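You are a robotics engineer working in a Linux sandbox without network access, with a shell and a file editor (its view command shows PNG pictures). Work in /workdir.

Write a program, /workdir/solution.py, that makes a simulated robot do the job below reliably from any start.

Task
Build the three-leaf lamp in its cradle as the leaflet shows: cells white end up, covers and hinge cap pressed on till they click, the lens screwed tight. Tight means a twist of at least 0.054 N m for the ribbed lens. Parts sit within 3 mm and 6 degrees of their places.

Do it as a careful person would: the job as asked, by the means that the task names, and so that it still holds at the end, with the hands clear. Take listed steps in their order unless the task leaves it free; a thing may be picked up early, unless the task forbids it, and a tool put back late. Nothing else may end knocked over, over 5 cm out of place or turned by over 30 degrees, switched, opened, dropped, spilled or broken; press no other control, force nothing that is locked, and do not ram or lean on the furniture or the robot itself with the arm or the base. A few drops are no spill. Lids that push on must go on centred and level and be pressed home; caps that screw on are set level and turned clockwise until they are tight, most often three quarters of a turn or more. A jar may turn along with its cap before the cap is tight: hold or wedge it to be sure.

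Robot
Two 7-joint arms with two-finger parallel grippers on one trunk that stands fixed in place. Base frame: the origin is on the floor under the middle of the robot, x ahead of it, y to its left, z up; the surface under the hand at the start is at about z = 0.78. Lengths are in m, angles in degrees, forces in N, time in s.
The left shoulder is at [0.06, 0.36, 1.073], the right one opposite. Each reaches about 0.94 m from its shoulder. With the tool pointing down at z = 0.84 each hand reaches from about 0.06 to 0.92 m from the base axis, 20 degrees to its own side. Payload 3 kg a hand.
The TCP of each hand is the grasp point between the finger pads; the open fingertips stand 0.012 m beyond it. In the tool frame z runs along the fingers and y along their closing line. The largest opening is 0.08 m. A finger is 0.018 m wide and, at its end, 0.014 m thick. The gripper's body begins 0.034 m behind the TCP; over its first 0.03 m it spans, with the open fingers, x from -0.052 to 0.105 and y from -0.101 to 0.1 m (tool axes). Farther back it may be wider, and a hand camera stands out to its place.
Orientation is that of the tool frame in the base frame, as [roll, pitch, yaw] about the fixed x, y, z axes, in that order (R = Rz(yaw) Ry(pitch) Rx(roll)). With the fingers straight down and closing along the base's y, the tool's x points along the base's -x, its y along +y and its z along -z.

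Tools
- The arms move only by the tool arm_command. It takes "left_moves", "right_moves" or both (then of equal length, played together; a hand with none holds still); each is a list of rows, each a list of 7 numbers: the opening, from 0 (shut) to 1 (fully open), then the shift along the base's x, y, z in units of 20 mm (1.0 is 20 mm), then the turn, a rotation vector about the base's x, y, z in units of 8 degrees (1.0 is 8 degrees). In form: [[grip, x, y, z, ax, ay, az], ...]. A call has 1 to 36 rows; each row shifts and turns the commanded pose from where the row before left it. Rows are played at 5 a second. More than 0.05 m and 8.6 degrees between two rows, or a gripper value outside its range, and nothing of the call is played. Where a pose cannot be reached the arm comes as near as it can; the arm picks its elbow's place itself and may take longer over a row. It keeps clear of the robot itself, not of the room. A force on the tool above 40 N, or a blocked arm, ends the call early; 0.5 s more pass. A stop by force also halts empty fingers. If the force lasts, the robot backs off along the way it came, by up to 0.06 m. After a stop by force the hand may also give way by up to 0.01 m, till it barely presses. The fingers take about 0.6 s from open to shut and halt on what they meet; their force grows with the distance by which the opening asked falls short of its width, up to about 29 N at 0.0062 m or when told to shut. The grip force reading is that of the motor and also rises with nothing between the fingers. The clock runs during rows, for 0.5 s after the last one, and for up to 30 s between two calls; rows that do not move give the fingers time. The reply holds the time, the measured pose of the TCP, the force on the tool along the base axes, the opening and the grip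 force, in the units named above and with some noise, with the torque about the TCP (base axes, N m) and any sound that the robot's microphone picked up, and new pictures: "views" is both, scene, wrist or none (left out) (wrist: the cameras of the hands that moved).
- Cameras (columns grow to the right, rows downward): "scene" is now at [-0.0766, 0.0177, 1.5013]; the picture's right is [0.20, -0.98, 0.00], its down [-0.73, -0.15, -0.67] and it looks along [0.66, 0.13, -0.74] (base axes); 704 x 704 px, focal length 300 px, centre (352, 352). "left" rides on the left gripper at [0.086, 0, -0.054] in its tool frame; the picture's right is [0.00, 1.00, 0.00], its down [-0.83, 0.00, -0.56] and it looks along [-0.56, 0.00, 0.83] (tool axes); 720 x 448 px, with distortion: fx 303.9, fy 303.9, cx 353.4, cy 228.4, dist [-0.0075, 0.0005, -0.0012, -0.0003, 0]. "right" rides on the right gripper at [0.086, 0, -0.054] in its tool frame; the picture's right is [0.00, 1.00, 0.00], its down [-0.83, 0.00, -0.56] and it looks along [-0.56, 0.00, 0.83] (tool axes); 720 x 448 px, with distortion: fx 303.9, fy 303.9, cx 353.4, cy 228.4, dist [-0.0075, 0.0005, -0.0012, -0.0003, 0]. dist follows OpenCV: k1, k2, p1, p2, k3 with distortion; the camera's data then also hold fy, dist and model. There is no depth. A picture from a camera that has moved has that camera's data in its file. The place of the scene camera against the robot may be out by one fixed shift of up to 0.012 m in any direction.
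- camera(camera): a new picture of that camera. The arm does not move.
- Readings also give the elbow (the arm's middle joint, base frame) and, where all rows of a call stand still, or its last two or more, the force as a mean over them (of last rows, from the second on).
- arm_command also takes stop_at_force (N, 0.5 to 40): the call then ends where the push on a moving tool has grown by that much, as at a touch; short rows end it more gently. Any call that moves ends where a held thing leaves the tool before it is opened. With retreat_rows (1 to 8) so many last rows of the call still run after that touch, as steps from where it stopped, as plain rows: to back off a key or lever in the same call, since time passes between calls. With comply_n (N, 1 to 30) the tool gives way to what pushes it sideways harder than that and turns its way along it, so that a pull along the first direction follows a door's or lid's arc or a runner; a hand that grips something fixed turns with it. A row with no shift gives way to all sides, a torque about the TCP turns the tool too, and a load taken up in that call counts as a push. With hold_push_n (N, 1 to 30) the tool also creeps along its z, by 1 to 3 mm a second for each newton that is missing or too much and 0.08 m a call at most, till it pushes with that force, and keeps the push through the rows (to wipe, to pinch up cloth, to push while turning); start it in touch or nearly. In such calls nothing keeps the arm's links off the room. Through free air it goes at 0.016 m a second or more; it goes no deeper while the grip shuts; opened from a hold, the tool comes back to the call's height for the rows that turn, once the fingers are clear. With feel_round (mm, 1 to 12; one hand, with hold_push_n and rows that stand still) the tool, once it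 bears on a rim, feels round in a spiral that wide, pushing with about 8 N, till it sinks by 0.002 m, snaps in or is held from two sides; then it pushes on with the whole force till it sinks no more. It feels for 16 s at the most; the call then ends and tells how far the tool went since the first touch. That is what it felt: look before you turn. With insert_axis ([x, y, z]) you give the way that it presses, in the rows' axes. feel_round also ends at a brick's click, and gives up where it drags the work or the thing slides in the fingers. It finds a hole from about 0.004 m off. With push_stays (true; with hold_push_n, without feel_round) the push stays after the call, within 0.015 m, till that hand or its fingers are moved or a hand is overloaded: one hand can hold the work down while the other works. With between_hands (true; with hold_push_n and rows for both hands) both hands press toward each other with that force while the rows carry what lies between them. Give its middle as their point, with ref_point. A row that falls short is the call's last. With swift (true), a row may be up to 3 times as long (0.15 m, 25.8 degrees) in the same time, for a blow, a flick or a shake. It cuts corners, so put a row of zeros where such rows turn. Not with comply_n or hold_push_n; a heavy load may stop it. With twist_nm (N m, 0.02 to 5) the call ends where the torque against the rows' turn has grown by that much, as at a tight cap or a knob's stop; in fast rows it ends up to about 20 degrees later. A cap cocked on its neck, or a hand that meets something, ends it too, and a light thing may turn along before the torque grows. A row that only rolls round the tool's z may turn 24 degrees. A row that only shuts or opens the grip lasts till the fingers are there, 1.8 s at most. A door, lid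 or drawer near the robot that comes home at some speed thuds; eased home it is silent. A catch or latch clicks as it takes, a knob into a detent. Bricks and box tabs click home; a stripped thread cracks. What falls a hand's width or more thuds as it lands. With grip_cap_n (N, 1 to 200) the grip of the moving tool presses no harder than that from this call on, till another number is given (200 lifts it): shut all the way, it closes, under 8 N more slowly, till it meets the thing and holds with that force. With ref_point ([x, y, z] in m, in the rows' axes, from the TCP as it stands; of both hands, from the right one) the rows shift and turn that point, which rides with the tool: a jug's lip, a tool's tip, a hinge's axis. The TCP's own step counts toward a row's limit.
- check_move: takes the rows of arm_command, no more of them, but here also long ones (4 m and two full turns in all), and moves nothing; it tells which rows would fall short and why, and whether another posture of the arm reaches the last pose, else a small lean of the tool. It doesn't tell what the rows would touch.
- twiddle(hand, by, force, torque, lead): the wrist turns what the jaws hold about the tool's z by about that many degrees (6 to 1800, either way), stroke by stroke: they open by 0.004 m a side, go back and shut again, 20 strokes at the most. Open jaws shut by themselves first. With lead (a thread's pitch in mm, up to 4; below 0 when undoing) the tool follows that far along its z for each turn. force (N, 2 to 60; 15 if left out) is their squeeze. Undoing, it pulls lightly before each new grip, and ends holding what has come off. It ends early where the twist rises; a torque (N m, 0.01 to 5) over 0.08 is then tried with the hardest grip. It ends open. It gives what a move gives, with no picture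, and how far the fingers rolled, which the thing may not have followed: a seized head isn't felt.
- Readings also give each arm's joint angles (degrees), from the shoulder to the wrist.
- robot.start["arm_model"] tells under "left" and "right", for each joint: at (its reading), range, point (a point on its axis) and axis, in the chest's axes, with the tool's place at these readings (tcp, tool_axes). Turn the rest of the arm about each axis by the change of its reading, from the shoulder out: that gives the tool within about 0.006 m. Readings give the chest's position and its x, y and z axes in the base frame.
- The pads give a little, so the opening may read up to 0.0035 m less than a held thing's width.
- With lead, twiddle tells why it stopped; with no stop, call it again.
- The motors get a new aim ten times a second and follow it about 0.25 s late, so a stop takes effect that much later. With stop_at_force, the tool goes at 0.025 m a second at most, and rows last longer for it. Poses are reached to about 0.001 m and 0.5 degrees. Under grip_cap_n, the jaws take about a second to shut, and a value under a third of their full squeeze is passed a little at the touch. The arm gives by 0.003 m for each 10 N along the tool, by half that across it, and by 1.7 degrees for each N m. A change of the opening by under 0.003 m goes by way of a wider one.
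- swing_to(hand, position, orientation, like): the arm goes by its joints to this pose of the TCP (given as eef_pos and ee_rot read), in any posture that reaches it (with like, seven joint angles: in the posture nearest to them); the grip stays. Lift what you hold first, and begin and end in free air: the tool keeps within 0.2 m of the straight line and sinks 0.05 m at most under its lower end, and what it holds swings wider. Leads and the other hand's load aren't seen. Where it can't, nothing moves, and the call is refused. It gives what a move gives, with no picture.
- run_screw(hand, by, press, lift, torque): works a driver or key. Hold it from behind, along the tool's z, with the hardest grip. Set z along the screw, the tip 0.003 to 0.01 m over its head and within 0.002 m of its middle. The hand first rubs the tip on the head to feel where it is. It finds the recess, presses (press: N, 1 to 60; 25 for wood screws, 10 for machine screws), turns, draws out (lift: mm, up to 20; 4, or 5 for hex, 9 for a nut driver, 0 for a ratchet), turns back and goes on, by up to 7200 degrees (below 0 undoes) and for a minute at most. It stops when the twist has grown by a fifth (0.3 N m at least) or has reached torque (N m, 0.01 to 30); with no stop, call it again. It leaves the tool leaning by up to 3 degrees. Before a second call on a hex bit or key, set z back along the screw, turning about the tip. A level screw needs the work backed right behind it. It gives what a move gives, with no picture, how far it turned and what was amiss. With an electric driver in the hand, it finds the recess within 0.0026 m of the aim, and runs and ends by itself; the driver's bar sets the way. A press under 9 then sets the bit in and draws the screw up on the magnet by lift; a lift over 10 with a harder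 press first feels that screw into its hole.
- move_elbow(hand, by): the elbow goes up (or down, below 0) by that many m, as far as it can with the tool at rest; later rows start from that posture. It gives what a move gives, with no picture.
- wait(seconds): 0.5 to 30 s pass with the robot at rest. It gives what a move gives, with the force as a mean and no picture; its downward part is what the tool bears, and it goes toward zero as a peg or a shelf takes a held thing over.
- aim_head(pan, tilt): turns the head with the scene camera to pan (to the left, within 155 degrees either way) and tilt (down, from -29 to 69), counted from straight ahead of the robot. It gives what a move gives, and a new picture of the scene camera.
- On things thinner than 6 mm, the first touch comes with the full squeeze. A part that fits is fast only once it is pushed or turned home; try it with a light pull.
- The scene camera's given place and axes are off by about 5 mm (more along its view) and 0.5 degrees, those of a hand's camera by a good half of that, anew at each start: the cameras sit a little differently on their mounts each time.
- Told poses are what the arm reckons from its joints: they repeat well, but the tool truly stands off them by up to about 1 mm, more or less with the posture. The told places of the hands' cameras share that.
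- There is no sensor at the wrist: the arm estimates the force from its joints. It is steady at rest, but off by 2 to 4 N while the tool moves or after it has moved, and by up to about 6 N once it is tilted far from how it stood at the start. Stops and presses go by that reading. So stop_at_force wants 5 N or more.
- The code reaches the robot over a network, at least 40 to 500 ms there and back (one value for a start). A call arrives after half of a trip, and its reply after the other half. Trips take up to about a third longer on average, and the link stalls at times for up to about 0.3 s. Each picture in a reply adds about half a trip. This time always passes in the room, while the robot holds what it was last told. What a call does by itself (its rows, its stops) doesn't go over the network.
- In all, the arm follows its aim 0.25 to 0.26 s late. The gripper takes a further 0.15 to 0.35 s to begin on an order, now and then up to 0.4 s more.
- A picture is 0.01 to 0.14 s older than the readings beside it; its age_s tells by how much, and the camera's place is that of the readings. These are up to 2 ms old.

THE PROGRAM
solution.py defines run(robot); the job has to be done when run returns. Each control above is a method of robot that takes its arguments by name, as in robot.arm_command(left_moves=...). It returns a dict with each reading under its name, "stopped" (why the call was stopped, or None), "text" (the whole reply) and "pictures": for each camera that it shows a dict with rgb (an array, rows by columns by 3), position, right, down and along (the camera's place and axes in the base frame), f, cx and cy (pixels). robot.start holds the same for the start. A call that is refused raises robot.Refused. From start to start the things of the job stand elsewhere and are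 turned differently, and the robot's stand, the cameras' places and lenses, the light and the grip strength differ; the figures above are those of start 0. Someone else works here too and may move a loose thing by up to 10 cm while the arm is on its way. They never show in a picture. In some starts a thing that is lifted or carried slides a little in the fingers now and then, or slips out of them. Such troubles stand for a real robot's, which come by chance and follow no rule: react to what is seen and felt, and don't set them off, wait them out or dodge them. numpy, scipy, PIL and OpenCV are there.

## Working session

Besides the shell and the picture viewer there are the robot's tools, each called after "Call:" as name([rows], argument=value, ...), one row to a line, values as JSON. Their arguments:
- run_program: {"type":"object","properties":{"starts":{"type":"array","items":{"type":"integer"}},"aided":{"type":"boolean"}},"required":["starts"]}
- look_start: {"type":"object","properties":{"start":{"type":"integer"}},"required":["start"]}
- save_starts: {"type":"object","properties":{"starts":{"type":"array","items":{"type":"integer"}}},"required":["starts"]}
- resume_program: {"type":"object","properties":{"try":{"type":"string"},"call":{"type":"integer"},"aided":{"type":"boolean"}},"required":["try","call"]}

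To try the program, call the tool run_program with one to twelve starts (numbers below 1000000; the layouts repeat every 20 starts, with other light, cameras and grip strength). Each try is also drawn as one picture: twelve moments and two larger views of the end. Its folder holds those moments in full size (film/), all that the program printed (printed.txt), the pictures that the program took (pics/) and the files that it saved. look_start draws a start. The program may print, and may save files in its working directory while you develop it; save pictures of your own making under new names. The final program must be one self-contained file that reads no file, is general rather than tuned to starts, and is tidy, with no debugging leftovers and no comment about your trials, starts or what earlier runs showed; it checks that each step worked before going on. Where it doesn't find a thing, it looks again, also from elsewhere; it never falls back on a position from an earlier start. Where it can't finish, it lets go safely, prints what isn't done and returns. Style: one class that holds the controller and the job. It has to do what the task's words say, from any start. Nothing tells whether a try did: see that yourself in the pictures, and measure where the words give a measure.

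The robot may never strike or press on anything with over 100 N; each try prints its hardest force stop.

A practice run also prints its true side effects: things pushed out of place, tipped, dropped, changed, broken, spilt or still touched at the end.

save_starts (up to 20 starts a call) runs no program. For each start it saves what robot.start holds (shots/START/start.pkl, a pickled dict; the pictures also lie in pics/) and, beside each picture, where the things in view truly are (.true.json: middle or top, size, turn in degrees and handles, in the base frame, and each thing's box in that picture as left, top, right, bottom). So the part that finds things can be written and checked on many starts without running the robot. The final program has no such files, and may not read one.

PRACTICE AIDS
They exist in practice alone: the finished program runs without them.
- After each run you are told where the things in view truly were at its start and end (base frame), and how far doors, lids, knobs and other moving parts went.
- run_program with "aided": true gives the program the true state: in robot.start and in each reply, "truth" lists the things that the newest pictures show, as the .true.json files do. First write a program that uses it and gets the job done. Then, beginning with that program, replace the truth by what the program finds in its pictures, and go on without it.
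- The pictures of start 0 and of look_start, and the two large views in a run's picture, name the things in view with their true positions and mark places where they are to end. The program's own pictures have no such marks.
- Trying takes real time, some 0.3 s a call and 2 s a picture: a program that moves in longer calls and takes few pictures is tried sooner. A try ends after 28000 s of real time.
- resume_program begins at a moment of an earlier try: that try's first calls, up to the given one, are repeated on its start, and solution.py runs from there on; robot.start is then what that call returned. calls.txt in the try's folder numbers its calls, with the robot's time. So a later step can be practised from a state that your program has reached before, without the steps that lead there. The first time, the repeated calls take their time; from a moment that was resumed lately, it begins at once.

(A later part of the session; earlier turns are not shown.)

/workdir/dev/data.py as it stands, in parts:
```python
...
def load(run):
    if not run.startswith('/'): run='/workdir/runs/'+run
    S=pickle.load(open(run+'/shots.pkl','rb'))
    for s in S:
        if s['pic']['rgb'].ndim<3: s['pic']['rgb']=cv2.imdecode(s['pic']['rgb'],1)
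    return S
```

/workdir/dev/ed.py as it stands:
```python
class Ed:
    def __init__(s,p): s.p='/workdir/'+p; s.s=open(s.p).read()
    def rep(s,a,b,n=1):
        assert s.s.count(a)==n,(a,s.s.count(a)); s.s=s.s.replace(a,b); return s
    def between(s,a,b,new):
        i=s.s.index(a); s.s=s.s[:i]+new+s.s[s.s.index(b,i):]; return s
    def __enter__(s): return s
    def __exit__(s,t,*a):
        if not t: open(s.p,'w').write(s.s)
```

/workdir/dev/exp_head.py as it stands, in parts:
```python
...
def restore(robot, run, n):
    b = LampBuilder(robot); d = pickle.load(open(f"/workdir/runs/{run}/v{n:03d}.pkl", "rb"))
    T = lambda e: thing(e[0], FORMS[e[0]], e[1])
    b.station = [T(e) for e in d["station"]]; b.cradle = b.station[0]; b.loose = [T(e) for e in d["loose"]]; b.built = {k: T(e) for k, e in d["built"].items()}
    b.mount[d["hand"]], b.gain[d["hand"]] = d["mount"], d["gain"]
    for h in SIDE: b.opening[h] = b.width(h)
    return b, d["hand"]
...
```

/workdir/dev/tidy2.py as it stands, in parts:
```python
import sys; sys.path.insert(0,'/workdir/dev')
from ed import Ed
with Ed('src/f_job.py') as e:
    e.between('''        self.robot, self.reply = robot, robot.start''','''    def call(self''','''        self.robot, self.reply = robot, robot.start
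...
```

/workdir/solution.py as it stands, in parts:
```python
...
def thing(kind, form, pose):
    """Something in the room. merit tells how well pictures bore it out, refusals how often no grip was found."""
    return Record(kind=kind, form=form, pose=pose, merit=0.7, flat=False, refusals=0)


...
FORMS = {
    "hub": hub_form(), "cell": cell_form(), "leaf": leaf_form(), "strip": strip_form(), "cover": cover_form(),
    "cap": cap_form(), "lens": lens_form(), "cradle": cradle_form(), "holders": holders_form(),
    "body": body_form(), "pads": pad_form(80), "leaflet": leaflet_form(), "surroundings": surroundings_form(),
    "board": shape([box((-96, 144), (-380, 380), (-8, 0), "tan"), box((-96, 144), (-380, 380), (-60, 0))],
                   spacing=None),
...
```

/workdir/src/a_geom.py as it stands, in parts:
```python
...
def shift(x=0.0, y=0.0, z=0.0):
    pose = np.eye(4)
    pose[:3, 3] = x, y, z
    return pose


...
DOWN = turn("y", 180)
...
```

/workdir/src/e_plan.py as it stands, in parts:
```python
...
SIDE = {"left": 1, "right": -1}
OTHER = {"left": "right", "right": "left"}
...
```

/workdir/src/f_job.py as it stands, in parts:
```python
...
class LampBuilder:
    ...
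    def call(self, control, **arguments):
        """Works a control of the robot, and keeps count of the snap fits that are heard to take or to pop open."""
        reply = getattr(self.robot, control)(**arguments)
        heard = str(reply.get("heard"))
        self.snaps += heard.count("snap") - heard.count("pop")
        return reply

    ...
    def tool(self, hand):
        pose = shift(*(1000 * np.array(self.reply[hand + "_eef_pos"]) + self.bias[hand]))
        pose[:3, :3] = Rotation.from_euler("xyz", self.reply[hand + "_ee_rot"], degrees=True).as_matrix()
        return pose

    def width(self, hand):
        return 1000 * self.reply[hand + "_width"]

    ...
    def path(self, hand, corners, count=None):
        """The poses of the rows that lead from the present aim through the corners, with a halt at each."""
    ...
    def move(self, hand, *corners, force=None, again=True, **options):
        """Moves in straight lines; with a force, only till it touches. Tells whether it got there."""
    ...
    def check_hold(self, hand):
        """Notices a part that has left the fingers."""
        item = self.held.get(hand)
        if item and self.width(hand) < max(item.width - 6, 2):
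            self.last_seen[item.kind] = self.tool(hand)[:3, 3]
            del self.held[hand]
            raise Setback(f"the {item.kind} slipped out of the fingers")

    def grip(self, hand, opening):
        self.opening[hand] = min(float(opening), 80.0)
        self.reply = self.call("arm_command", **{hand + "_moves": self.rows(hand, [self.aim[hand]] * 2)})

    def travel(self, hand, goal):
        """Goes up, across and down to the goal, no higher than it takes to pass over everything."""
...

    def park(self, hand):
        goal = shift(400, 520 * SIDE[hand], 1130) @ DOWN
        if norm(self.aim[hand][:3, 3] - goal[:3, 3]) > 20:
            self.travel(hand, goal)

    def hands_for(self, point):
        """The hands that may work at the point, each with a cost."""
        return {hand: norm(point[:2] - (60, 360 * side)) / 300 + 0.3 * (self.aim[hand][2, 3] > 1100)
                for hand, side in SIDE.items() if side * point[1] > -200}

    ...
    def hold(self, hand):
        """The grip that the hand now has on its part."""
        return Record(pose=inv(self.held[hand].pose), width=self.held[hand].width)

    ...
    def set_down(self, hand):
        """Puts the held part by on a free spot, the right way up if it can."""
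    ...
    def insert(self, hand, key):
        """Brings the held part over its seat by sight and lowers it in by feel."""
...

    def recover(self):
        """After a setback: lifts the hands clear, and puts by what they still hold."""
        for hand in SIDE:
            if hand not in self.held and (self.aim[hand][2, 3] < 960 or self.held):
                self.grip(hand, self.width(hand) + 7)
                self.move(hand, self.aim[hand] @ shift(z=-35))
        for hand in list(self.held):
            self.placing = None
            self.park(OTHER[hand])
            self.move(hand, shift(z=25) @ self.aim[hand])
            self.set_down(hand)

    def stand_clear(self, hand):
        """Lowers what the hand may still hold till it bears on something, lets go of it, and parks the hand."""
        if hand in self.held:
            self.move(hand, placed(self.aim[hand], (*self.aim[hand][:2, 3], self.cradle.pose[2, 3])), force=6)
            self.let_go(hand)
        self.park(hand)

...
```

Call:
run_program(starts=[68,69,72,74,75,76], aided=true)

```text
start 68: the program ran to its end; ended at 1038 s after 528 calls; force stops 0; side effects: none; picture: runs/038_start68/film.png
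truly, at the start (base frame, m): orange hub middle [0.763, 0.326, 0.817], turned 73.0 degrees; purple cell middle [0.457, 0.465, 0.787], turned 178.0 degrees; grey leaf middle [0.497, 0.365, 0.794], turned 90.0 degrees; light strip middle [0.497, -0.155, 0.8], turned -90.0 degrees; purple cell middle [0.503, 0.25, 0.813], turned -90.0 degrees; grey leaf middle [0.577, 0.404, 0.794], turned -67.0 degrees; light strip middle [0.575, -0.155, 0.8], turned -90.0 degrees; purple cell middle [0.503, 0.205, 0.813], turned -90.0 degrees; grey leaf middle [0.701, 0.477, 0.786], turned -69.0 degrees; light strip middle [0.653, -0.155, 0.8], turned -90.0 degrees; opal cover middle [0.51, -0.255, 0.794], turned -163.0 degrees; opal cover middle [0.496, -0.398, 0.786], turned -159.0 degrees; opal cover middle [0.687, -0.386, 0.786], turned -30.0 degrees; orange hinge cap middle [0.643, 0.146, 0.801], turned -90.0 degrees; ribbed lens middle [0.748, -0.211, 0.793], turned -153.0 degrees; lamp cradle middle [0.572, 0.05, 0.825], turned -90.0 degrees
truly, at the end (base frame, m): orange hub middle [0.547, 0.044, 0.834], turned 150.0 degrees; grey leaf middle [0.63, 0.05, 0.863], turned 0.0 degrees; grey leaf middle [0.511, 0.12, 0.863], turned 120.0 degrees; grey leaf middle [0.511, -0.018, 0.863], turned -120.0 degrees; opal cover middle [0.508, 0.125, 0.872], turned -60.0 degrees; opal cover middle [0.637, 0.05, 0.872], turned 180.0 degrees; opal cover middle [0.508, -0.024, 0.872], turned 60.0 degrees; orange hinge cap middle [0.551, 0.05, 0.881], turned 173.0 degrees; ribbed lens middle [0.551, 0.05, 0.901], turned -109.0 degrees; battery middle [0.488, -0.581, 0.793], turned -4.0 degrees; driver board middle [0.509, -0.6, 0.786], turned to -0.0 degrees (shut 0.0, open 170.0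); driver board middle [0.562, -0.582, 0.786], turned to -0.0 degrees (shut 0.0, open 170.0); battery middle [0.587, -0.604, 0.793], turned 174.0 degrees; driver board middle [0.481, -0.698, 0.786], turned to -0.0 degrees (shut 0.0, open 170.0); battery middle [0.509, -0.716, 0.793], turned -173.0 degrees; battery middle [0.563, -0.692, 0.793], turned 9.0 degrees
truly, parts that move: press ram slides from 0 (shut) to 105 (open) mm: 0 at the start, 0 to 0 on the way, 0 at the end; battery lead turns from 0 (shut) to 110 (open) degrees: -0 at the start, -0 to -0 on the way, 0 at the end; green press button slides from 0 (shut) to 5 (open) mm: -0 at the start, -0 to -0 on the way, -0 at the end; driver board turns from 0 (shut) to 170 (open) degrees: -0 at the start, -0 to -0 on the way, -0 at the end; driver board turns from 0 (shut) to 170 (open) degrees: -0 at the start, -0 to -0 on the way, -0 at the end; driver board turns from 0 (shut) to 170 (open) degrees: -0 at the start, -0 to -0 on the way, -0 at the end
the lamp is built

start 69: the program ran to its end; ended at 1065 s after 505 calls; force stops 0; side effects: none; picture: runs/038_start69/film.png
truly, at the start (base frame, m): orange hub middle [0.739, 0.21, 0.825], turned -70.0 degrees; purple cell middle [0.689, 0.285, 0.813], turned -35.0 degrees; grey leaf middle [0.587, 0.386, 0.794], turned 138.0 degrees; light strip middle [0.597, -0.205, 0.8], turned -90.0 degrees; purple cell middle [0.603, 0.2, 0.813], turned -90.0 degrees; grey leaf middle [0.761, 0.397, 0.792], turned 32.0 degrees; light strip middle [0.675, -0.205, 0.8], turned -90.0 degrees; purple cell middle [0.603, 0.155, 0.813], turned -90.0 degrees; grey leaf middle [0.8, 0.314, 0.794], turned -9.0 degrees; light strip middle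 [0.753, -0.205, 0.8], turned -90.0 degrees; opal cover middle [0.597, -0.322, 0.794], turned -90.0 degrees; opal cover middle [0.773, -0.448, 0.786], turned -137.0 degrees; opal cover middle [0.696, -0.33, 0.794], turned -18.0 degrees; orange hinge cap middle [0.743, 0.096, 0.801], turned -90.0 degrees; ribbed lens middle [0.743, -0.092, 0.801], turned -90.0 degrees; lamp cradle middle [0.672, 0.0, 0.825], turned -90.0 degrees
truly, at the end (base frame, m): orange hub middle [0.648, 0.006, 0.833], turned 29.0 degrees; grey leaf middle [0.611, -0.068, 0.863], turned -120.0 degrees; grey leaf middle [0.73, -0.001, 0.863], turned 0.0 degrees; grey leaf middle [0.612, 0.069, 0.863], turned 120.0 degrees; opal cover middle [0.737, -0.001, 0.872], turned 0.0 degrees; opal cover middle [0.608, -0.074, 0.872], turned -120.0 degrees; opal cover middle [0.609, 0.075, 0.872], turned 120.0 degrees; orange hinge cap middle [0.651, 0.0, 0.881], turned -36.0 degrees; ribbed lens middle [0.651, 0.0, 0.901], turned -156.0 degrees; battery middle [0.588, -0.63, 0.793], turned -4.0 degrees; driver board middle [0.609, -0.65, 0.786], turned to -0.0 degrees (shut 0.0, open 170.0); driver board middle [0.662, -0.632, 0.786], turned to -0.0 degrees (shut 0.0, open 170.0)
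truly, parts that move: battery lead turns from 0 (shut) to 110 (open) degrees: -0 at the start, -0 to -0 on the way, 0 at the end; green press button slides from 0 (shut) to 5 (open) mm: -0 at the start, -0 to -0 on the way, -0 at the end; driver board turns from 0 (shut) to 170 (open) degrees: -0 at the start, -0 to -0 on the way, -0 at the end; driver board turns from 0 (shut) to 170 (open) degrees: -0 at the start, -0 to -0 on the way, -0 at the end
the lamp is built

start 72: the program ran to its end; ended at 848 s after 516 calls; force stops 0; side effects: none; picture: runs/038_start72/film.png
truly, at the start (base frame, m): orange hub middle [0.689, 0.21, 0.825], turned -70.0 degrees; purple cell middle [0.553, 0.245, 0.813], turned -90.0 degrees; grey leaf middle [0.515, 0.325, 0.794], turned 106.0 degrees; light strip middle [0.547, -0.205, 0.8], turned -90.0 degrees; purple cell middle [0.553, 0.2, 0.813], turned -90.0 degrees; grey leaf middle [0.625, 0.315, 0.794], turned 90.0 degrees; light strip middle [0.625, -0.205, 0.8], turned -90.0 degrees; purple cell middle [0.553, 0.155, 0.813], turned -90.0 degrees; grey leaf middle [0.814, 0.386, 0.787], turned -126.0 degrees; light strip middle [0.703, -0.205, 0.8], turned -90.0 degrees; opal cover middle [0.522, -0.395, 0.79], turned 178.0 degrees; opal cover middle [0.626, -0.288, 0.794], turned -179.0 degrees; opal cover middle [0.626, -0.403, 0.792], turned 119.0 degrees; orange hinge cap middle [0.693, 0.096, 0.801], turned -90.0 degrees; ribbed lens middle [0.799, -0.317, 0.793], turned -98.0 degrees; lamp cradle middle [0.622, 0.0, 0.825], turned -90.0 degrees
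truly, at the end (base frame, m): orange hub middle [0.598, 0.005, 0.833], turned 30.0 degrees; grey leaf middle [0.681, 0.0, 0.863], turned -1.0 degrees; grey leaf middle [0.562, 0.069, 0.863], turned 120.0 degrees; grey leaf middle [0.561, -0.068, 0.863], turned -120.0 degrees; opal cover middle [0.558, 0.075, 0.872], turned -60.0 degrees; opal cover middle [0.688, 0.0, 0.872], turned 179.0 degrees; opal cover middle [0.558, -0.074, 0.872], turned 60.0 degrees; orange hinge cap middle [0.601, 0.0, 0.881], turned 143.0 degrees; ribbed lens middle [0.601, 0.0, 0.901], turned 17.0 degrees; battery middle [0.538, -0.63, 0.793], turned -4.0 degrees; driver board middle [0.559, -0.65, 0.786], turned to -0.0 degrees (shut 0.0, open 170.0); driver board middle [0.612, -0.632, 0.786], turned to -0.0 degrees (shut 0.0, open 170.0); driver board middle [0.532, -0.748, 0.786], turned to -0.0 degrees (shut 0.0, open 170.0); battery middle [0.637, -0.654, 0.793], turned 174.0 degrees; battery middle [0.559, -0.766, 0.793], turned -173.0 degrees
truly, parts that move: battery lead turns from 0 (shut) to 110 (open) degrees: -0 at the start, -0 to -0 on the way, -0 at the end; press ram slides from 0 (shut) to 105 (open) mm: 0 at the start, 0 to 0 on the way, 0 at the end; green press button slides from 0 (shut) to 5 (open) mm: -0 at the start, -0 to -0 on the way, -0 at the end; driver board turns from 0 (shut) to 170 (open) degrees: -0 at the start, -0 to -0 on the way, -0 at the end; driver board turns from 0 (shut) to 170 (open) degrees: -0 at the start, -0 to -0 on the way, -0 at the end; driver board turns from 0 (shut) to 170 (open) degrees: -0 at the start, -0 to -0 on the way, -0 at the end; driver board turns from 0 (shut) to 170 (open) degrees: -0 at the start, -0 to -0 on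 the way, -0 at the end
the lamp is built

start 74: the program ran to its end; ended at 830 s after 492 calls; force stops 0; side effects: none; picture: runs/038_start74/film.png
truly, at the start (base frame, m): orange hub middle [0.689, 0.26, 0.825], turned -70.0 degrees; purple cell middle [0.569, 0.311, 0.813], turned -91.0 degrees; grey leaf middle [0.514, 0.388, 0.794], turned -94.0 degrees; light strip middle [0.547, -0.155, 0.8], turned -90.0 degrees; purple cell middle [0.553, 0.25, 0.813], turned -90.0 degrees; grey leaf middle [0.625, 0.365, 0.794], turned 90.0 degrees; light strip middle [0.625, -0.155, 0.8], turned -90.0 degrees; purple cell middle [0.572, 0.205, 0.813], turned -3.0 degrees; grey leaf middle [0.745, 0.413, 0.795], turned -24.0 degrees; light strip middle [0.703, -0.155, 0.8], turned -90.0 degrees; opal cover middle [0.532, -0.296, 0.794], turned -81.0 degrees; opal cover middle [0.647, -0.267, 0.794], turned 20.0 degrees; opal cover middle [0.705, -0.4, 0.786], turned -21.0 degrees; orange hinge cap middle [0.693, 0.146, 0.801], turned -90.0 degrees; ribbed lens middle [0.79, -0.261, 0.793], turned -62.0 degrees; lamp cradle middle [0.622, 0.05, 0.825], turned -90.0 degrees
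truly, at the end (base frame, m): orange hub middle [0.598, 0.056, 0.833], turned 30.0 degrees; grey leaf middle [0.681, 0.05, 0.863], turned -1.0 degrees; grey leaf middle [0.562, 0.12, 0.863], turned 120.0 degrees; grey leaf middle [0.562, -0.018, 0.863], turned -120.0 degrees; opal cover middle [0.558, -0.024, 0.872], turned -120.0 degrees; opal cover middle [0.688, 0.05, 0.872], turned 0.0 degrees; opal cover middle [0.558, 0.125, 0.872], turned 120.0 degrees; orange hinge cap middle [0.601, 0.05, 0.881], turned -112.0 degrees; ribbed lens middle [0.601, 0.05, 0.901], turned -91.0 degrees; battery middle [0.538, -0.58, 0.793], turned -4.0 degrees; driver board middle [0.559, -0.6, 0.786], turned to -0.0 degrees (shut 0.0, open 170.0); driver board middle [0.612, -0.582, 0.786], turned to -0.0 degrees (shut 0.0, open 170.0); driver board middle [0.532, -0.698, 0.786], turned to -0.0 degrees (shut 0.0, open 170.0); battery middle [0.637, -0.604, 0.793], turned 174.0 degrees; battery middle [0.559, -0.716, 0.793], turned -173.0 degrees; battery middle [0.613, -0.692, 0.793], turned 9.0 degrees
truly, parts that move: battery lead turns from 0 (shut) to 110 (open) degrees: -0 at the start, -0 to -0 on the way, -0 at the end; green press button slides from 0 (shut) to 5 (open) mm: -0 at the start, -0 to -0 on the way, -0 at the end; driver board turns from 0 (shut) to 170 (open) degrees: -0 at the start, -0 to -0 on the way, -0 at the end; driver board turns from 0 (shut) to 170 (open) degrees: -0 at the start, -0 to -0 on the way, -0 at the end; driver board turns from 0 (shut) to 170 (open) degrees: -0 at the start, -0 to -0 on the way, -0 at the end; driver board turns from 0 (shut) to 170 (open) degrees: -0 at the start, -0 to -0 on the way, -0 at the end
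setback: the left hand did not get where it was sent (stopped in row 2 (left hand): the held thing left the tool; the commanded pose is now the measured one)
the lamp is built

start 75: the program ran to its end; ended at 847 s after 542 calls; force stops 0; side effects: none; picture: runs/038_start75/film.png
truly, at the start (base frame, m): orange hub middle [0.739, 0.26, 0.825], turned -70.0 degrees; purple cell middle [0.745, 0.485, 0.805], turned -16.0 degrees; grey leaf middle [0.591, 0.435, 0.794], turned 74.0 degrees; light strip middle [0.597, -0.155, 0.8], turned -90.0 degrees; purple cell middle [0.603, 0.25, 0.813], turned -90.0 degrees; grey leaf middle [0.859, 0.422, 0.787], turned 98.0 degrees; light strip middle [0.675, -0.155, 0.8], turned -90.0 degrees; purple cell middle [0.603, 0.205, 0.813], turned -90.0 degrees; grey leaf middle [0.779, 0.385, 0.794], turned -87.0 degrees; light strip middle [0.753, -0.155, 0.8], turned -90.0 degrees; opal cover middle [0.791, -0.238, 0.794], turned -174.0 degrees; opal cover middle [0.578, -0.26, 0.794], turned 57.0 degrees; opal cover middle [0.759, -0.344, 0.792], turned -124.0 degrees; orange hinge cap middle [0.743, 0.146, 0.801], turned -90.0 degrees; ribbed lens middle [0.743, -0.042, 0.801], turned -90.0 degrees; lamp cradle middle [0.672, 0.05, 0.825], turned -90.0 degrees
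truly, at the end (base frame, m): orange hub middle [0.658, 0.05, 0.833], turned -90.0 degrees; grey leaf middle [0.731, 0.05, 0.863], turned 0.0 degrees; grey leaf middle [0.612, 0.119, 0.863], turned 120.0 degrees; grey leaf middle [0.611, -0.018, 0.863], turned -120.0 degrees; opal cover middle [0.609, 0.124, 0.872], turned -60.0 degrees; opal cover middle [0.737, 0.05, 0.872], turned 0.0 degrees; opal cover middle [0.608, -0.023, 0.872], turned -120.0 degrees; orange hinge cap middle [0.652, 0.05, 0.882], turned -90.0 degrees; ribbed lens middle [0.769, -0.002, 0.801], turned -55.0 degrees; lamp cradle middle [0.672, 0.05, 0.825], turned -90.0 degrees; beige kit board middle [0.675, 0.05, 0.796], turned -90.0 degrees; lamp leaflet middle [0.917, 0.111, 0.913], turned -91.0 degrees
truly, parts that move: battery lead turns from 0 (shut) to 110 (open) degrees: -0 at the start, -0 to -0 on the way, 0 at the end; green press button slides from 0 (shut) to 5 (open) mm: -0 at the start, -0 to -0 on the way, -0 at the end
setback: the left hand did not get where it was sent (None)
setback: the left hand did not get where it was sent (None)
setback: the left hand did not get where it was sent (None)
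setback: the left hand did not get where it was sent (None)
setback: the left hand did not get where it was sent (None)
setback: the left hand did not get where it was sent (None)
setback: the left hand did not get where it was sent (None)
setback: the left hand did not get where it was sent (None)
setback: the left hand did not get where it was sent (None)
setback: the left hand did not get where it was sent (None)
setback: the left hand did not get where it was sent (None)
dev stop

start 76: the program ran to its end; ended at 998 s after 521 calls; force stops 0; side effects: none; picture: runs/038_start76/film.png
truly, at the start (base frame, m): orange hub middle [0.589, 0.21, 0.825], turned -70.0 degrees; purple cell middle [0.469, 0.415, 0.787], turned 179.0 degrees; grey leaf middle [0.447, 0.315, 0.794], turned 90.0 degrees; light strip middle [0.447, -0.205, 0.8], turned -90.0 degrees; purple cell middle [0.453, 0.2, 0.813], turned -90.0 degrees; grey leaf middle [0.525, 0.315, 0.794], turned 90.0 degrees; light strip middle [0.525, -0.205, 0.8], turned -90.0 degrees; purple cell middle [0.453, 0.155, 0.813], turned -90.0 degrees; grey leaf middle [0.609, 0.387, 0.794], turned 72.0 degrees; light strip middle [0.603, -0.205, 0.8], turned -90.0 degrees; opal cover middle [0.419, -0.358, 0.794], turned -33.0 degrees; opal cover middle [0.53, -0.389, 0.793], turned -113.0 degrees; opal cover middle [0.63, -0.367, 0.794], turned -35.0 degrees; orange hinge cap middle [0.593, 0.096, 0.801], turned -90.0 degrees; ribbed lens middle [0.593, -0.092, 0.801], turned -90.0 degrees; lamp leaflet middle [0.774, 0.021, 0.913], turned -90.0 degrees
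truly, at the end (base frame, m): orange hub middle [0.508, 0.0, 0.833], turned -90.0 degrees; grey leaf middle [0.462, 0.069, 0.863], turned 119.0 degrees; grey leaf middle [0.581, -0.001, 0.863], turned -1.0 degrees; grey leaf middle [0.461, -0.068, 0.863], turned -121.0 degrees; opal cover middle [0.588, -0.001, 0.872], turned -1.0 degrees; opal cover middle [0.458, -0.074, 0.872], turned -121.0 degrees; opal cover middle [0.459, 0.075, 0.872], turned -61.0 degrees; orange hinge cap middle [0.501, 0.0, 0.881], turned -93.0 degrees; ribbed lens middle [0.501, 0.0, 0.901], turned -117.0 degrees; battery middle [0.438, -0.63, 0.793], turned -4.0 degrees; driver board middle [0.459, -0.65, 0.786], turned to -0.0 degrees (shut 0.0, open 170.0); driver board middle [0.512, -0.632, 0.786], turned to -0.0 degrees (shut 0.0, open 170.0); battery middle [0.537, -0.654, 0.793], turned 174.0 degrees; battery middle [0.601, -0.63, 0.793], turned 3.0 degrees; driver board middle [0.577, -0.652, 0.786], turned to 0.0 degrees (shut 0.0, open 170.0); driver board middle [0.432, -0.748, 0.786], turned to -0.0 degrees (shut 0.0, open 170.0)
truly, parts that move: battery lead turns from 0 (shut) to 110 (open) degrees: -0 at the start, -0 to -0 on the way, -0 at the end; green press button slides from 0 (shut) to 5 (open) mm: -0 at the start, -0 to -0 on the way, -0 at the end; driver board turns from 0 (shut) to 170 (open) degrees: -0 at the start, -0 to -0 on the way, -0 at the end; driver board turns from 0 (shut) to 170 (open) degrees: -0 at the start, -0 to -0 on the way, -0 at the end; driver board turns from 0 (shut) to 170 (open) degrees: -0 at the start, -0 to -0 on the way, -0 at the end; driver board turns from 0 (shut) to 170 (open) degrees: 0 at the start, 0 to 0 on the way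, 0 at the end; driver board turns from 0 (shut) to 170 (open) degrees: -0 at the start, -0 to -0 on the way, -0 at the end
setback: the leaf is not where it was
the lamp is built
```

```bash
cd /workdir; python dev/sum.py 038 | cut -c1-700; grep -n "STAGED" runs/038_start75/log.txt; awk '/== install \(.lens/{f=1} f' runs/038_start75/log.txt | cut -c1-260 | head -50
```

```text
038_start68 ['cell,0:hand over'] S_S_S__S | rolled ['695.0', '2.0'] | worst misfit 2.0 1.4 merit 0.52 end call 528 t 1037.8 cpu 176
038_start69 ['cell,1:press', 'leaf,2:10 held', 'cap,0:hand over'] S_S_S__S | rolled ['715.0', '3.0'] | worst misfit 2.2 1.1 merit 0.54 end call 505 t 1065.1 cpu 140
038_start72 ['cover,0:8 held'] S_S_S__S | rolled ['714.0', '2.0'] | worst misfit 1.2 0.7 merit 0.56 end call 516 t 847.8 cpu 145
038_start74 ['find_station:miss', 'find_station:miss', 'find_station:set down', 'leaf,0:miss', 'leaf,0:SETBACK the left hand did not get where it was sent (stopped'] S_S_S__S | rolled ['700.0', '2.0'] | worst misfit 1.2 1.2 merit 0.49 end call 492 t 829.7 cpu 125
038_start75 ['leaf,1:11 held', 'cap,0:hand over', 'cap,0:miss', 'cap,0:miss', 'cap,0:SETBACK the left hand did not get where it was sent (None) c', 'cap,0:miss', 'cap,0:miss', 'cap,0:miss', 'cap,0:miss', 'cap,0:miss', 'cap,0:miss', 'press_home:miss', 'press_home:miss', 'press_home:SETBACK the left hand did not get where it was sent (None) c', 'press_home:miss', 'press_home:miss', 'press_home:SETBACK the left hand did not get where it was sent (None) c', 'press_home:miss', 'press_home:miss', 'press_home:SETBACK the left hand did not get where it was sent (None) c', 'press_home:miss', 'press_home:miss', 'press_home:SETBACK the left hand did not get where it was sent (None) c', 'press_home:miss
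038_start76 ['cell,0:hand over', 'leaf,0:SETBACK the leaf is not where it was call 226 v 67'] S_S_S__S | rolled ['709.0', '2.0'] | worst misfit 1.4 1.0 merit 0.59 end call 521 t 998.3 cpu 196
21:  STAGED cap [ 98. 143.  10.] v 15
25:  STAGED lens [118.5 -52.8  34. ] v 18
29:  STAGED cover [  68.5 -322.7    1. ] v 21
33:  STAGED leaf [143.9 298.9   1. ] v 24
37:  STAGED hub [ 76.7 159.7   1. ] v 27
```

View /workdir/runs/038_start75/film.png

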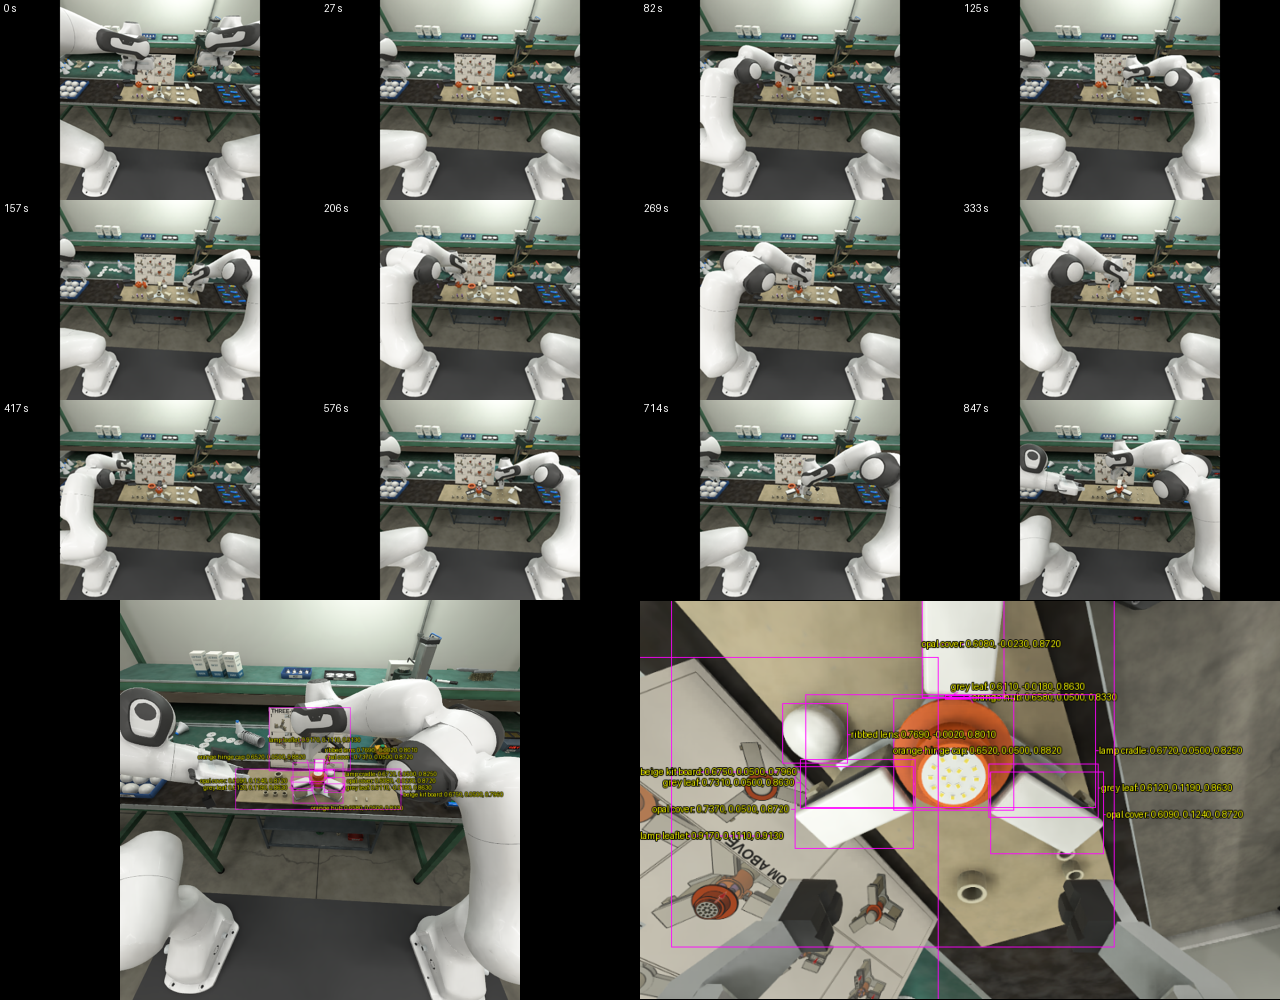

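```bash
cd /workdir; awk '/== install \(.cap/{f=1} f' runs/038_start75/log.txt | cut -c1-280 | head -36; echo; grep -n -B3 -A8 "SETBACK" runs/038_start74/log.txt | cut -c1-260; grep -n -B2 -A3 "miss" runs/038_start74/log.txt | head -20 | cut -c1-260
```

```text
== install ('cap', 0) call 446 t 723.6 cpu 136 v 140 snaps 3
  located v142 cap 0.76 flat (755.4 131.4 815.1 | yaw 178.3 tilt 179.7) e-t [ 0.5 -0.6  1. ] y58.0 t180
  plan over left cost 9.95 grip [-31.9   0.   -3. ] [-0.  0.  1.] cam 0.0 twist [ 0.  0. -0.] w 18.2 open 32 drop None cpu 9
   #456 arm_command left [729.5 150.1 818.7] F [-0.6, -0.2, 0.0] w 0.0328 stop: None heard: None
  grasp v143 (755.7 131.4 815.4 | yaw -36.1 tilt 179.7) e-t [ 0.7 -0.6  1.3] y58.0 t180 width 16.9
  hand over
   held v144 change [-0.1  0.1 -0.5  0.3  0.1 -0.4] to place (208.2 -50.7 -9.6 | yaw -95.9 tilt 179.6) e-t [0.7 0.5 1.6] y57.0 t180 bias [ 0.3 -0.5  0.8] hub [-0.   0.6 -0.3]
   check: right hand would f row 13: joint 4 at its end (1 is at the shoulder); short by 0.021 m and 6.0 degrees; another posture of the ar
   check: right hand would f row 13: joint 4 at its end (1 is at the shoulder); short by 0.021 m and 6.0 degrees; another posture of the ar
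   check: right hand would f row 13: joint 4 at its end (1 is at the shoulder); short by 0.021 m and 6.0 degrees; another posture of the ar
   check: right hand would f row 13: joint 4 at its end (1 is at the shoulder); short by 0.021 m and 6.0 degrees; another posture of the ar
   check: right hand would f row 13: joint 4 at its end (1 is at the shoulder); short by 0.021 m and 7.0 degrees; another posture of the ar
   check: right hand would f row 13: joint 4 at its end (1 is at the shoulder); short by 0.021 m and 7.0 degrees; another posture of the ar
   held v145 change [-0.4  0.   0.3  0.  -0.2 -0. ] to place (-83.0 193.0 103.6 | yaw -40.3 tilt 90.4) e-t [0.2 1.  0.2] y20.0 t90 bias [ 0.3 -0.5  0.8] hub [-0.   0.6 -0.3]
   #486 arm_command right [406.9 -19.5 970.3] F [-2.9, -2.6, 0.1] w 0.0677 stop: None heard: None
  grasp v146 (400.5 -1.7 971.0 | yaw 19.9 tilt 89.8) e-t [ 1. -1.  1.] y21.0 t90 width 53.3
   miss [ -47.2 -294.5   -1.5] [ 43.5 -47.6  48.4] goal [ 400.  520. 1130.] lean/yaw [0. 0. 0.] 0 [-103.8, 68.6, 127.1, 147.4, 163.7, -32.7, -201.0] [2.5, -0.7, 0.3] w 24.8
   miss [ -47.2 -294.5   -1.5] [ 43.5 -47.6  48.4] goal [ 400.  520. 1130.] lean/yaw [0. 0. 0.] 0 [-103.8, 68.6, 127.1, 147.4, 163.7, -32.7, -201.0] [2.5, -0.7, 0.3] w 24.8
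  SETBACK the left hand did not get where it was sent (None) call 492 v 146
   miss [  9.8 -26.1 -15.2] [-0.4 -0.1 -0.2] goal [ 341.9  254.5 1144.8] lean/yaw [-58.3 -21.9   0. ] -54 [-104.6, 68.8, 127.6, 147.7, 163.7, -32.9, -200.6] [2.6, -0.8, 0.5] w 31.7
   miss [  9.8 -26.1 -15.2] [-0.4 -0.1 -0.2] goal [ 341.9  254.5 1144.8] lean/yaw [-58.3 -21.9   0. ] -54 [-104.6, 68.8, 127.6, 147.7, 163.7, -32.9, -200.6] [2.6, -0.8, 0.5] w 31.7
   miss [  9.1 -26.9 -15.4] [-0.4 -0.8  0. ] goal [ 340.6  257.3 1145.9] lean/yaw [-58.1 -22.4   0. ] -54 [-105.5, 69.6, 128.0, 148.4, 163.6, -32.5, -200.5] [2.1, -0.1, 0.4] w 38.9
   miss [  9.1 -26.9 -15.4] [-0.4 -0.8  0. ] goal [ 340.6  257.3 1145.9] lean/yaw [-58.1 -22.4   0. ] -54 [-105.5, 69.6, 128.0, 148.4, 163.6, -32.5, -200.5] [2.1, -0.1, 0.4] w 38.9
   miss [ 10.3 -25.9 -14.6] [-0.  -0.1  0. ] goal [ 338.2  259.3 1146.4] lean/yaw [-58.4 -23.3   0. ] -53 [-105.9, 70.1, 128.3, 148.5, 163.5, -33.0, -200.3] [1.2, -0.2, -0.3] w 45.699999999999996
   miss [ 10.3 -25.9 -14.6] [-0.  -0.1  0. ] goal [ 338.2  259.3 1146.4] lean/yaw [-58.4 -23.3   0. ] -53 [-105.9, 70.1, 128.3, 148.5, 163.5, -33.0, -200.3] [1.2, -0.2, -0.3] w 45.699999999999996
== install ('cap', 0) call 501 t 803.5 cpu 150 v 146 snaps 3
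   held v147 change [ 0.3  0.  -0.8  0.1 -0.8  0.4] to place (0.5 1.2 42.7 | yaw -0.4 tilt 0.8) e-t [ 0.  -0.5  1.5] y-93.0 t1 bias [ 0.  -0.3  0.5] hub [-0.   0.6 -0.3]
   held v148 change [ 0.  -0.  -0.  -0.1  0.   0.9] to place (0.7 0.8 19.9 | yaw -0.8 tilt 0.2) e-t [ 0.1 -0.8  1.7] y-92.0 t1 bias [-0.  -0.3  0.8] hub [-0.   0.6 -0.3]
   held v149 change [-0.  -0.   0.  -0.1 -0.   0.2] to place (0.7 0.7 17.0 | yaw -0.5 tilt 0.2) e-t [ 0.1 -0.9  1.8] y-92.0 t1 bias [-0.  -0.5  0.7] hub [-0.   0.6 -0.3]
   held v150 change [ 0.  -0.  -0.   0.   0.1  0.5] to place (0.8 0.7 16.9 | yaw -0.5 tilt 0.2) e-t [ 0.1 -0.8  1.7] y-91.0 t1 bias [-0.1 -0.4  0.5] hub [-0.   0.6 -0.3]
   held v151 change [-0.  -0.  -0.1 -0.   0.4  0.4] to place (-0.3 0.5 16.9 | yaw -0.4 tilt 0.4) e-t [ 0.1 -0.9  1.7] y-91.0 t1 bias [ 0.  -0.2  0.8] hub [-0.   0.6 -0.3]
   #513 arm_command right [652.3  49.8 892.6] F [-1.6, -0.3, -0.1] w 0.0533 stop: None heard: None
   held v152 change [-0.  -0.   0.  -0.1  0.2 -0.1] to place (-0.0 -0.4 4.7 | yaw 0.2 tilt 0.4) e-t [ 0.2 -0.8  1.5] y-90.0 t0 bias [ 0.  -0.4  0.8] hub [-0.   0.6 -0.3]
  inspect v153 0.77 (0.1 0.1 1.0 | yaw 0.0 tilt 0.5) misfit 0.2 1.3 e-t [ 0.2 -0.4  1.8] y-90.0 t0 bias [ 0.5 -0.2  0.6] hub [-0.   0.6 -0.3]
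== press_home () call 518 t 822.6 cpu 153 v 153 snaps 3
   miss [ -50.8 -285.5    0.7] [ 43.  -48.8  47.2] goal [ 400.  520. 1130.] lean/yaw [0. 0. 0.] 0 [-106.2, 70.1, 128.3, 148.6, 163.2, -32.8, -200.0] [1.9, -0.3, -0.9] w 45.699999999999996

94-   held v65 change [ 0.  -0.   0.   0.1  0.1  0.1] to place (-0.9 0.4 0.8 | yaw -0.2 tilt 0.4) e-t [2.  0.1 1.6] y0.0 t0 bias [ 0.3 -0.2  0.6] hub [ 0.7 -0.5  0.6]
95-   #218 arm_command left [714.1  49.2 904.2] F [0.4, -1.2, -2.0] w 0.0468 stop: stopped in row 2 (left hand): the held thing left the tool heard: None
96-   miss [ 0.7 -0.4 -0.9] [ 0.3 -0.3  0.1] goal [713.7  49.5 905.7] lean/yaw [ 0.1 -0.3  0. ] 0 [17.8, 41.5, 9.8, 82.9, -8.0, 55.6, 29.9] [0.4, -1.2, -2.0] w 46.800000000000004
97:  SETBACK the left hand did not get where it was sent (stopped in row 2 (left hand): the held thing left the tool; the commanded pose is now the measured one) call 218 v 65
98-== install ('leaf', 0) call 220 t 367.1 cpu 77 v 65 snaps 0
99-  inspect v66 0.73 (-0.8 0.4 0.8 | yaw 0.1 tilt 0.2) misfit 1.0 1.0 e-t [1.5 0.2 1.6] y0.0 t0 bias [ 0.3 -0.2  0.6] hub [0.6 0.3 0.5]
100-== install ('leaf', 1) call 222 t 368.6 cpu 77 v 66 snaps 0
101-  located v68 leaf 0.97 flat (626.1 371.8 788.2 | yaw -90.0 tilt 0.0) e-t [ 1.1 -0.5  0.7] y90.0 t0
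102-  plan direct left cost 3.79 grip [-0.   0.  14.5] [ 0.  0. -1.] cam -1.0 twist [0. 0. 0.] w 40 open 54 drop 0 cpu 1
103-   #231 arm_command left [625.8 371.7 802.5] F [-1.1, -0.1, -1.3] w 0.0538 stop: None heard: None
104-  grasp v69 (625.9 371.5 788.6 | yaw -90.0 tilt 0.1) e-t [ 0.9 -0.8  1.1] y90.0 t0 width 39.2
105-   held v70 change [ 0.  -0.  -0.6 -0.2  0.1 -0.1] to place (-0.9 -0.7 35.0 | yaw -0.1 tilt 0.2) e-t [ 0.7 -0.3  0.8] y120.0 t0 bias [-0.2  0.4  0.2] hub [0.6 0.3 0.5]
18-   #34 arm_command left [693.7 145.8 808.9] F [-0.8, 0.3, -1.5] w 0.068 stop: None heard: None
19-  grasp v15 (693.7 145.9 789.0 | yaw -25.0 tilt 0.0) e-t [ 0.7 -0.1  1.2] y-90.0 t0 width 52.9
20:   miss [ 0.1 -3.5  4.1] [ 0.   0.  -0.1] goal [681.9 187.4 863.1] lean/yaw [-0. -0.  0.] -95 [4.3, 32.4, 12.4, 105.1, -9.6, 43.5, -73.2] [-1.3, -3.0, 6.5] w 52.900000000000006
21:   miss [ 0.1 -3.5  4.1] [ 0.   0.  -0.1] goal [681.9 187.4 863.1] lean/yaw [-0. -0.  0.] -95 [4.3, 32.4, 12.4, 105.1, -9.6, 43.5, -73.2] [-1.3, -3.0, 6.5] w 52.900000000000006
22-  staging failed cap the left hand did not get where it was sent (None)
23-  set down
24-   held v16 change [-1.6 -0.  -0.8 -0.6 18.9 -1.7] to place (-4.3 1.9 47.2 | yaw 3.2 tilt 19.0) e-t [0.6 0.6 1.7] y-67.0 t19 
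--
94-   held v65 change [ 0.  -0.   0.   0.1  0.1  0.1] to place (-0.9 0.4 0.8 | yaw -0.2 tilt 0.4) e-t [2.  0.1 1.6] y0.0 t0 bias [ 0.3 -0.2  0.6] hub [ 0.7 -0.5  0.6]
95-   #218 arm_command left [714.1  49.2 904.2] F [0.4, -1.2, -2.0] w 0.0468 stop: stopped in row 2 (left hand): the held thing left the tool heard: None
96:   miss [ 0.7 -0.4 -0.9] [ 0.3 -0.3  0.1] goal [713.7  49.5 905.7] lean/yaw [ 0.1 -0.3  0. ] 0 [17.8, 41.5, 9.8, 82.9, -8.0, 55.6, 29.9] [0.4, -1.2, -2.0] w 46.800000000000004
97-  SETBACK the left hand did not get where it was sent (stopped in row 2 (left hand): the held thing left the tool; the commanded pose is now the measured one) call 218 v 65
98-== install ('leaf', 0) call 220 t 367.1 cpu 77 v 65 snaps 0
99-  inspect v66 0.73 (-0.8 0.4 0.8 | yaw 0.1 tilt 0.2) misfit 1.0 1.0 e-t [1.5 0.2 1.6] y0.0 t0 bias [ 0.3 -0.2  0.6] hub [0.6 0.3 0.5]
```

```bash
cd /workdir; python - <<'E'
import pickle
s=pickle.load(open('shots/0/start.pkl','rb'))
print(s['arm_model']['left'])
E
grep -n "swing_to\|move_elbow" -r runs/*/calls.txt | wc -l; sed -n 1,3p runs/038_start75/calls.txt | cut -c1-200
```

```text
{'at': [0.46, -6.04, 3.34, 120.86, 0.38, 65.17, 3.64], 'range': [[-164.0, 164.0], [-99.0, 99.0], [-164.0, 164.0], [6.0, 174.0], [-164.0, 164.0], [-33.0, 179.0], [-209.0, 119.0]], 'point': [[0.06, 0.36, 0.0], [0.06, 0.36, 0.0], [0.0267, 0.3603, 0.3142], [0.1086, 0.3548, 0.3229], [0.4909, 0.33, 0.2365], [0.4909, 0.33, 0.2365], [0.5788, 0.3245, 0.1295]], 'axis': [[0.0, 0.0, -1.0], [0.0081, 1.0, 0.0], [0.1053, -0.0008, -0.9944], [0.066, 0.9978, 0.0061], [-0.9057, 0.0573, 0.4199], [0.0632, 0.998, 0.0001], [0.0, -0.0001, 1.0]], 'slides': [False, False, False, False, False, False, False], 'tcp': [0.5788, 0.3245, 0.0295], 'tool_axes': [[-1.0, -0.0003, 0.0], [-0.0003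, 1.0, 0.0001], [0.0, 0.0001, -1.0]]}
0
1 1.8 s arm_command
2 2.0 s camera
3 4.2 s arm_command
```

```bash
cd /workdir; cat dev/exp_head.py; sed -n 484,494p runs/038_start75/calls.txt; python - <<'E'
import sys; sys.path.insert(0,'/workdir/dev')
from ed import Ed
with Ed('src/f_job.py') as e:
    e.between('''    def park(self, hand):''','''    def hands_for''','''    def wound_up(self, hand):
        """Whether the arm has got into a posture from which straight moves soon run into the ends of its joints."""
        _, _, upper_arm, _, forearm, wrist, _ = self.reply[hand + "_joint angles"]
        return max(abs(upper_arm), abs(forearm)) > 110 or wrist < 10

    def park(self, hand):
        """Takes the hand out of the way, and its arm back into the posture that it began in."""
        goal = shift(400, 520 * SIDE[hand], 1130) @ DOWN
        try:
            if norm(self.aim[hand][:3, 3] - goal[:3, 3]) > 20:
                self.travel(hand, goal)
        except Setback:
            if not self.wound_up(hand):
                raise
        if self.wound_up(hand):
            self.reply = self.call("swing_to", hand=hand, position=(goal[:3, 3] / 1000).tolist(),
                                   orientation=[180, 0, 180], like=list(self.robot.start[hand + "_joint angles"]))
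            self.aim[hand] = self.tool(hand)
            self.check_hold(hand)

''')
    e.between('''    def recover(self):''','''    def stand_clear''','''    def recover(self):
        """After a setback: lifts the hands clear, unwinds the arms, and puts by what they still hold."""
        for hand in SIDE:
            if hand not in self.held and (self.aim[hand][2, 3] < 960 or self.held):
                self.grip(hand, self.width(hand) + 7)
                with suppress(Setback):
                    self.move(hand, self.aim[hand] @ shift(z=-35))
        for hand in sorted(SIDE, key=self.held.__contains__):
            if self.wound_up(hand):
                self.park(hand)
        for hand in list(self.held):
            self.placing = None
            self.park(OTHER[hand])
            self.move(hand, shift(z=25) @ self.aim[hand])
            self.set_down(hand)

''')
    e.rep("key=self.held.__contains__","key=lambda hand: hand in self.held")
E
```

```text
import pickle
np.set_printoptions(precision=2, suppress=True, linewidth=200)
def restore(robot, run, n):
    b = LampBuilder(robot); d = pickle.load(open(f"/workdir/runs/{run}/v{n:03d}.pkl", "rb"))
    T = lambda e: thing(e[0], FORMS[e[0]], e[1])
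    b.station = [T(e) for e in d["station"]]; b.cradle = b.station[0]; b.loose = [T(e) for e in d["loose"]]; b.built = {k: T(e) for k, e in d["built"].items()}
    b.mount[d["hand"]], b.gain[d["hand"]] = d["mount"], d["gain"]
    for h in SIDE: b.opening[h] = b.width(h)
    return b, d["hand"]
def tr(b, h, names):
    r = b.robot.camera(camera=h)
    return [(t["name"].split()[-1], t["centre"], t.get("yaw")) for t in r["truth"] if t["name"].split()[-1] in names]
def cradle_yaw(b, h):
    b.move(h, shift(z=60) @ b.aim[h]); v = b.look_from(h, b.cradle.pose @ shift(-30, -100, 300) @ DOWN)
    r = fit([b.cradle, b.station[1], b.station[2]], [v], list(b.built.values()), (3, 3, 0.3, 0.01, 0.01, 2))
    m = inv(b.cradle.pose) @ r.items[0].pose; print("cradle moved", m[:3, 3], rotvec(m), r.support)
484 782.4 s camera
485 783.7 s arm_command
486 785.8 s arm_command
487 787.5 s arm_command
488 788.8 s arm_command
489 789.9 s arm_command
490 791.1 s arm_command
491 794.4 s arm_command
492 795.3 s arm_command
493 796.3 s arm_command
494 797.2 s arm_command
```

```bash
cd /workdir; cat src/[a-f]_*.py dev/exp_head.py > solution.py; cat >> solution.py <<'E'
def run(robot):
    b, h = restore(robot, "038_start75", 146)
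    b.held["right"] = thing("cap", FORMS["cap"], shift(z=20) @ DOWN); b.held["right"].width = 53.8; b.opening["right"] = 0.0
    for h in SIDE: print(h, b.reply[h + "_joint angles"], b.wound_up(h), b.tool(h)[:3, 3])
    b.park("left")
    print(b.reply["text"][:900])
    for h in SIDE: print(h, b.reply[h + "_joint angles"], b.wound_up(h), b.tool(h)[:3, 3])
    b.wound_up = lambda hand: True
    b.aim["right"] = shift(400, -520, 1130) @ DOWN
    b.park("right")
    for h in SIDE: print(h, b.reply[h + "_joint angles"], b.tool(h)[:3, 3], b.width(h), b.reply["time_s"])
    del b.wound_up
    b.travel("right", shift(600, -100, 1050) @ DOWN); b.travel("left", shift(600, 300, 1050) @ DOWN)
    for h in SIDE: print(h, b.reply[h + "_joint angles"], b.tool(h)[:3, 3], b.width(h), b.reply["time_s"])
E
```

```text
(no output)
```

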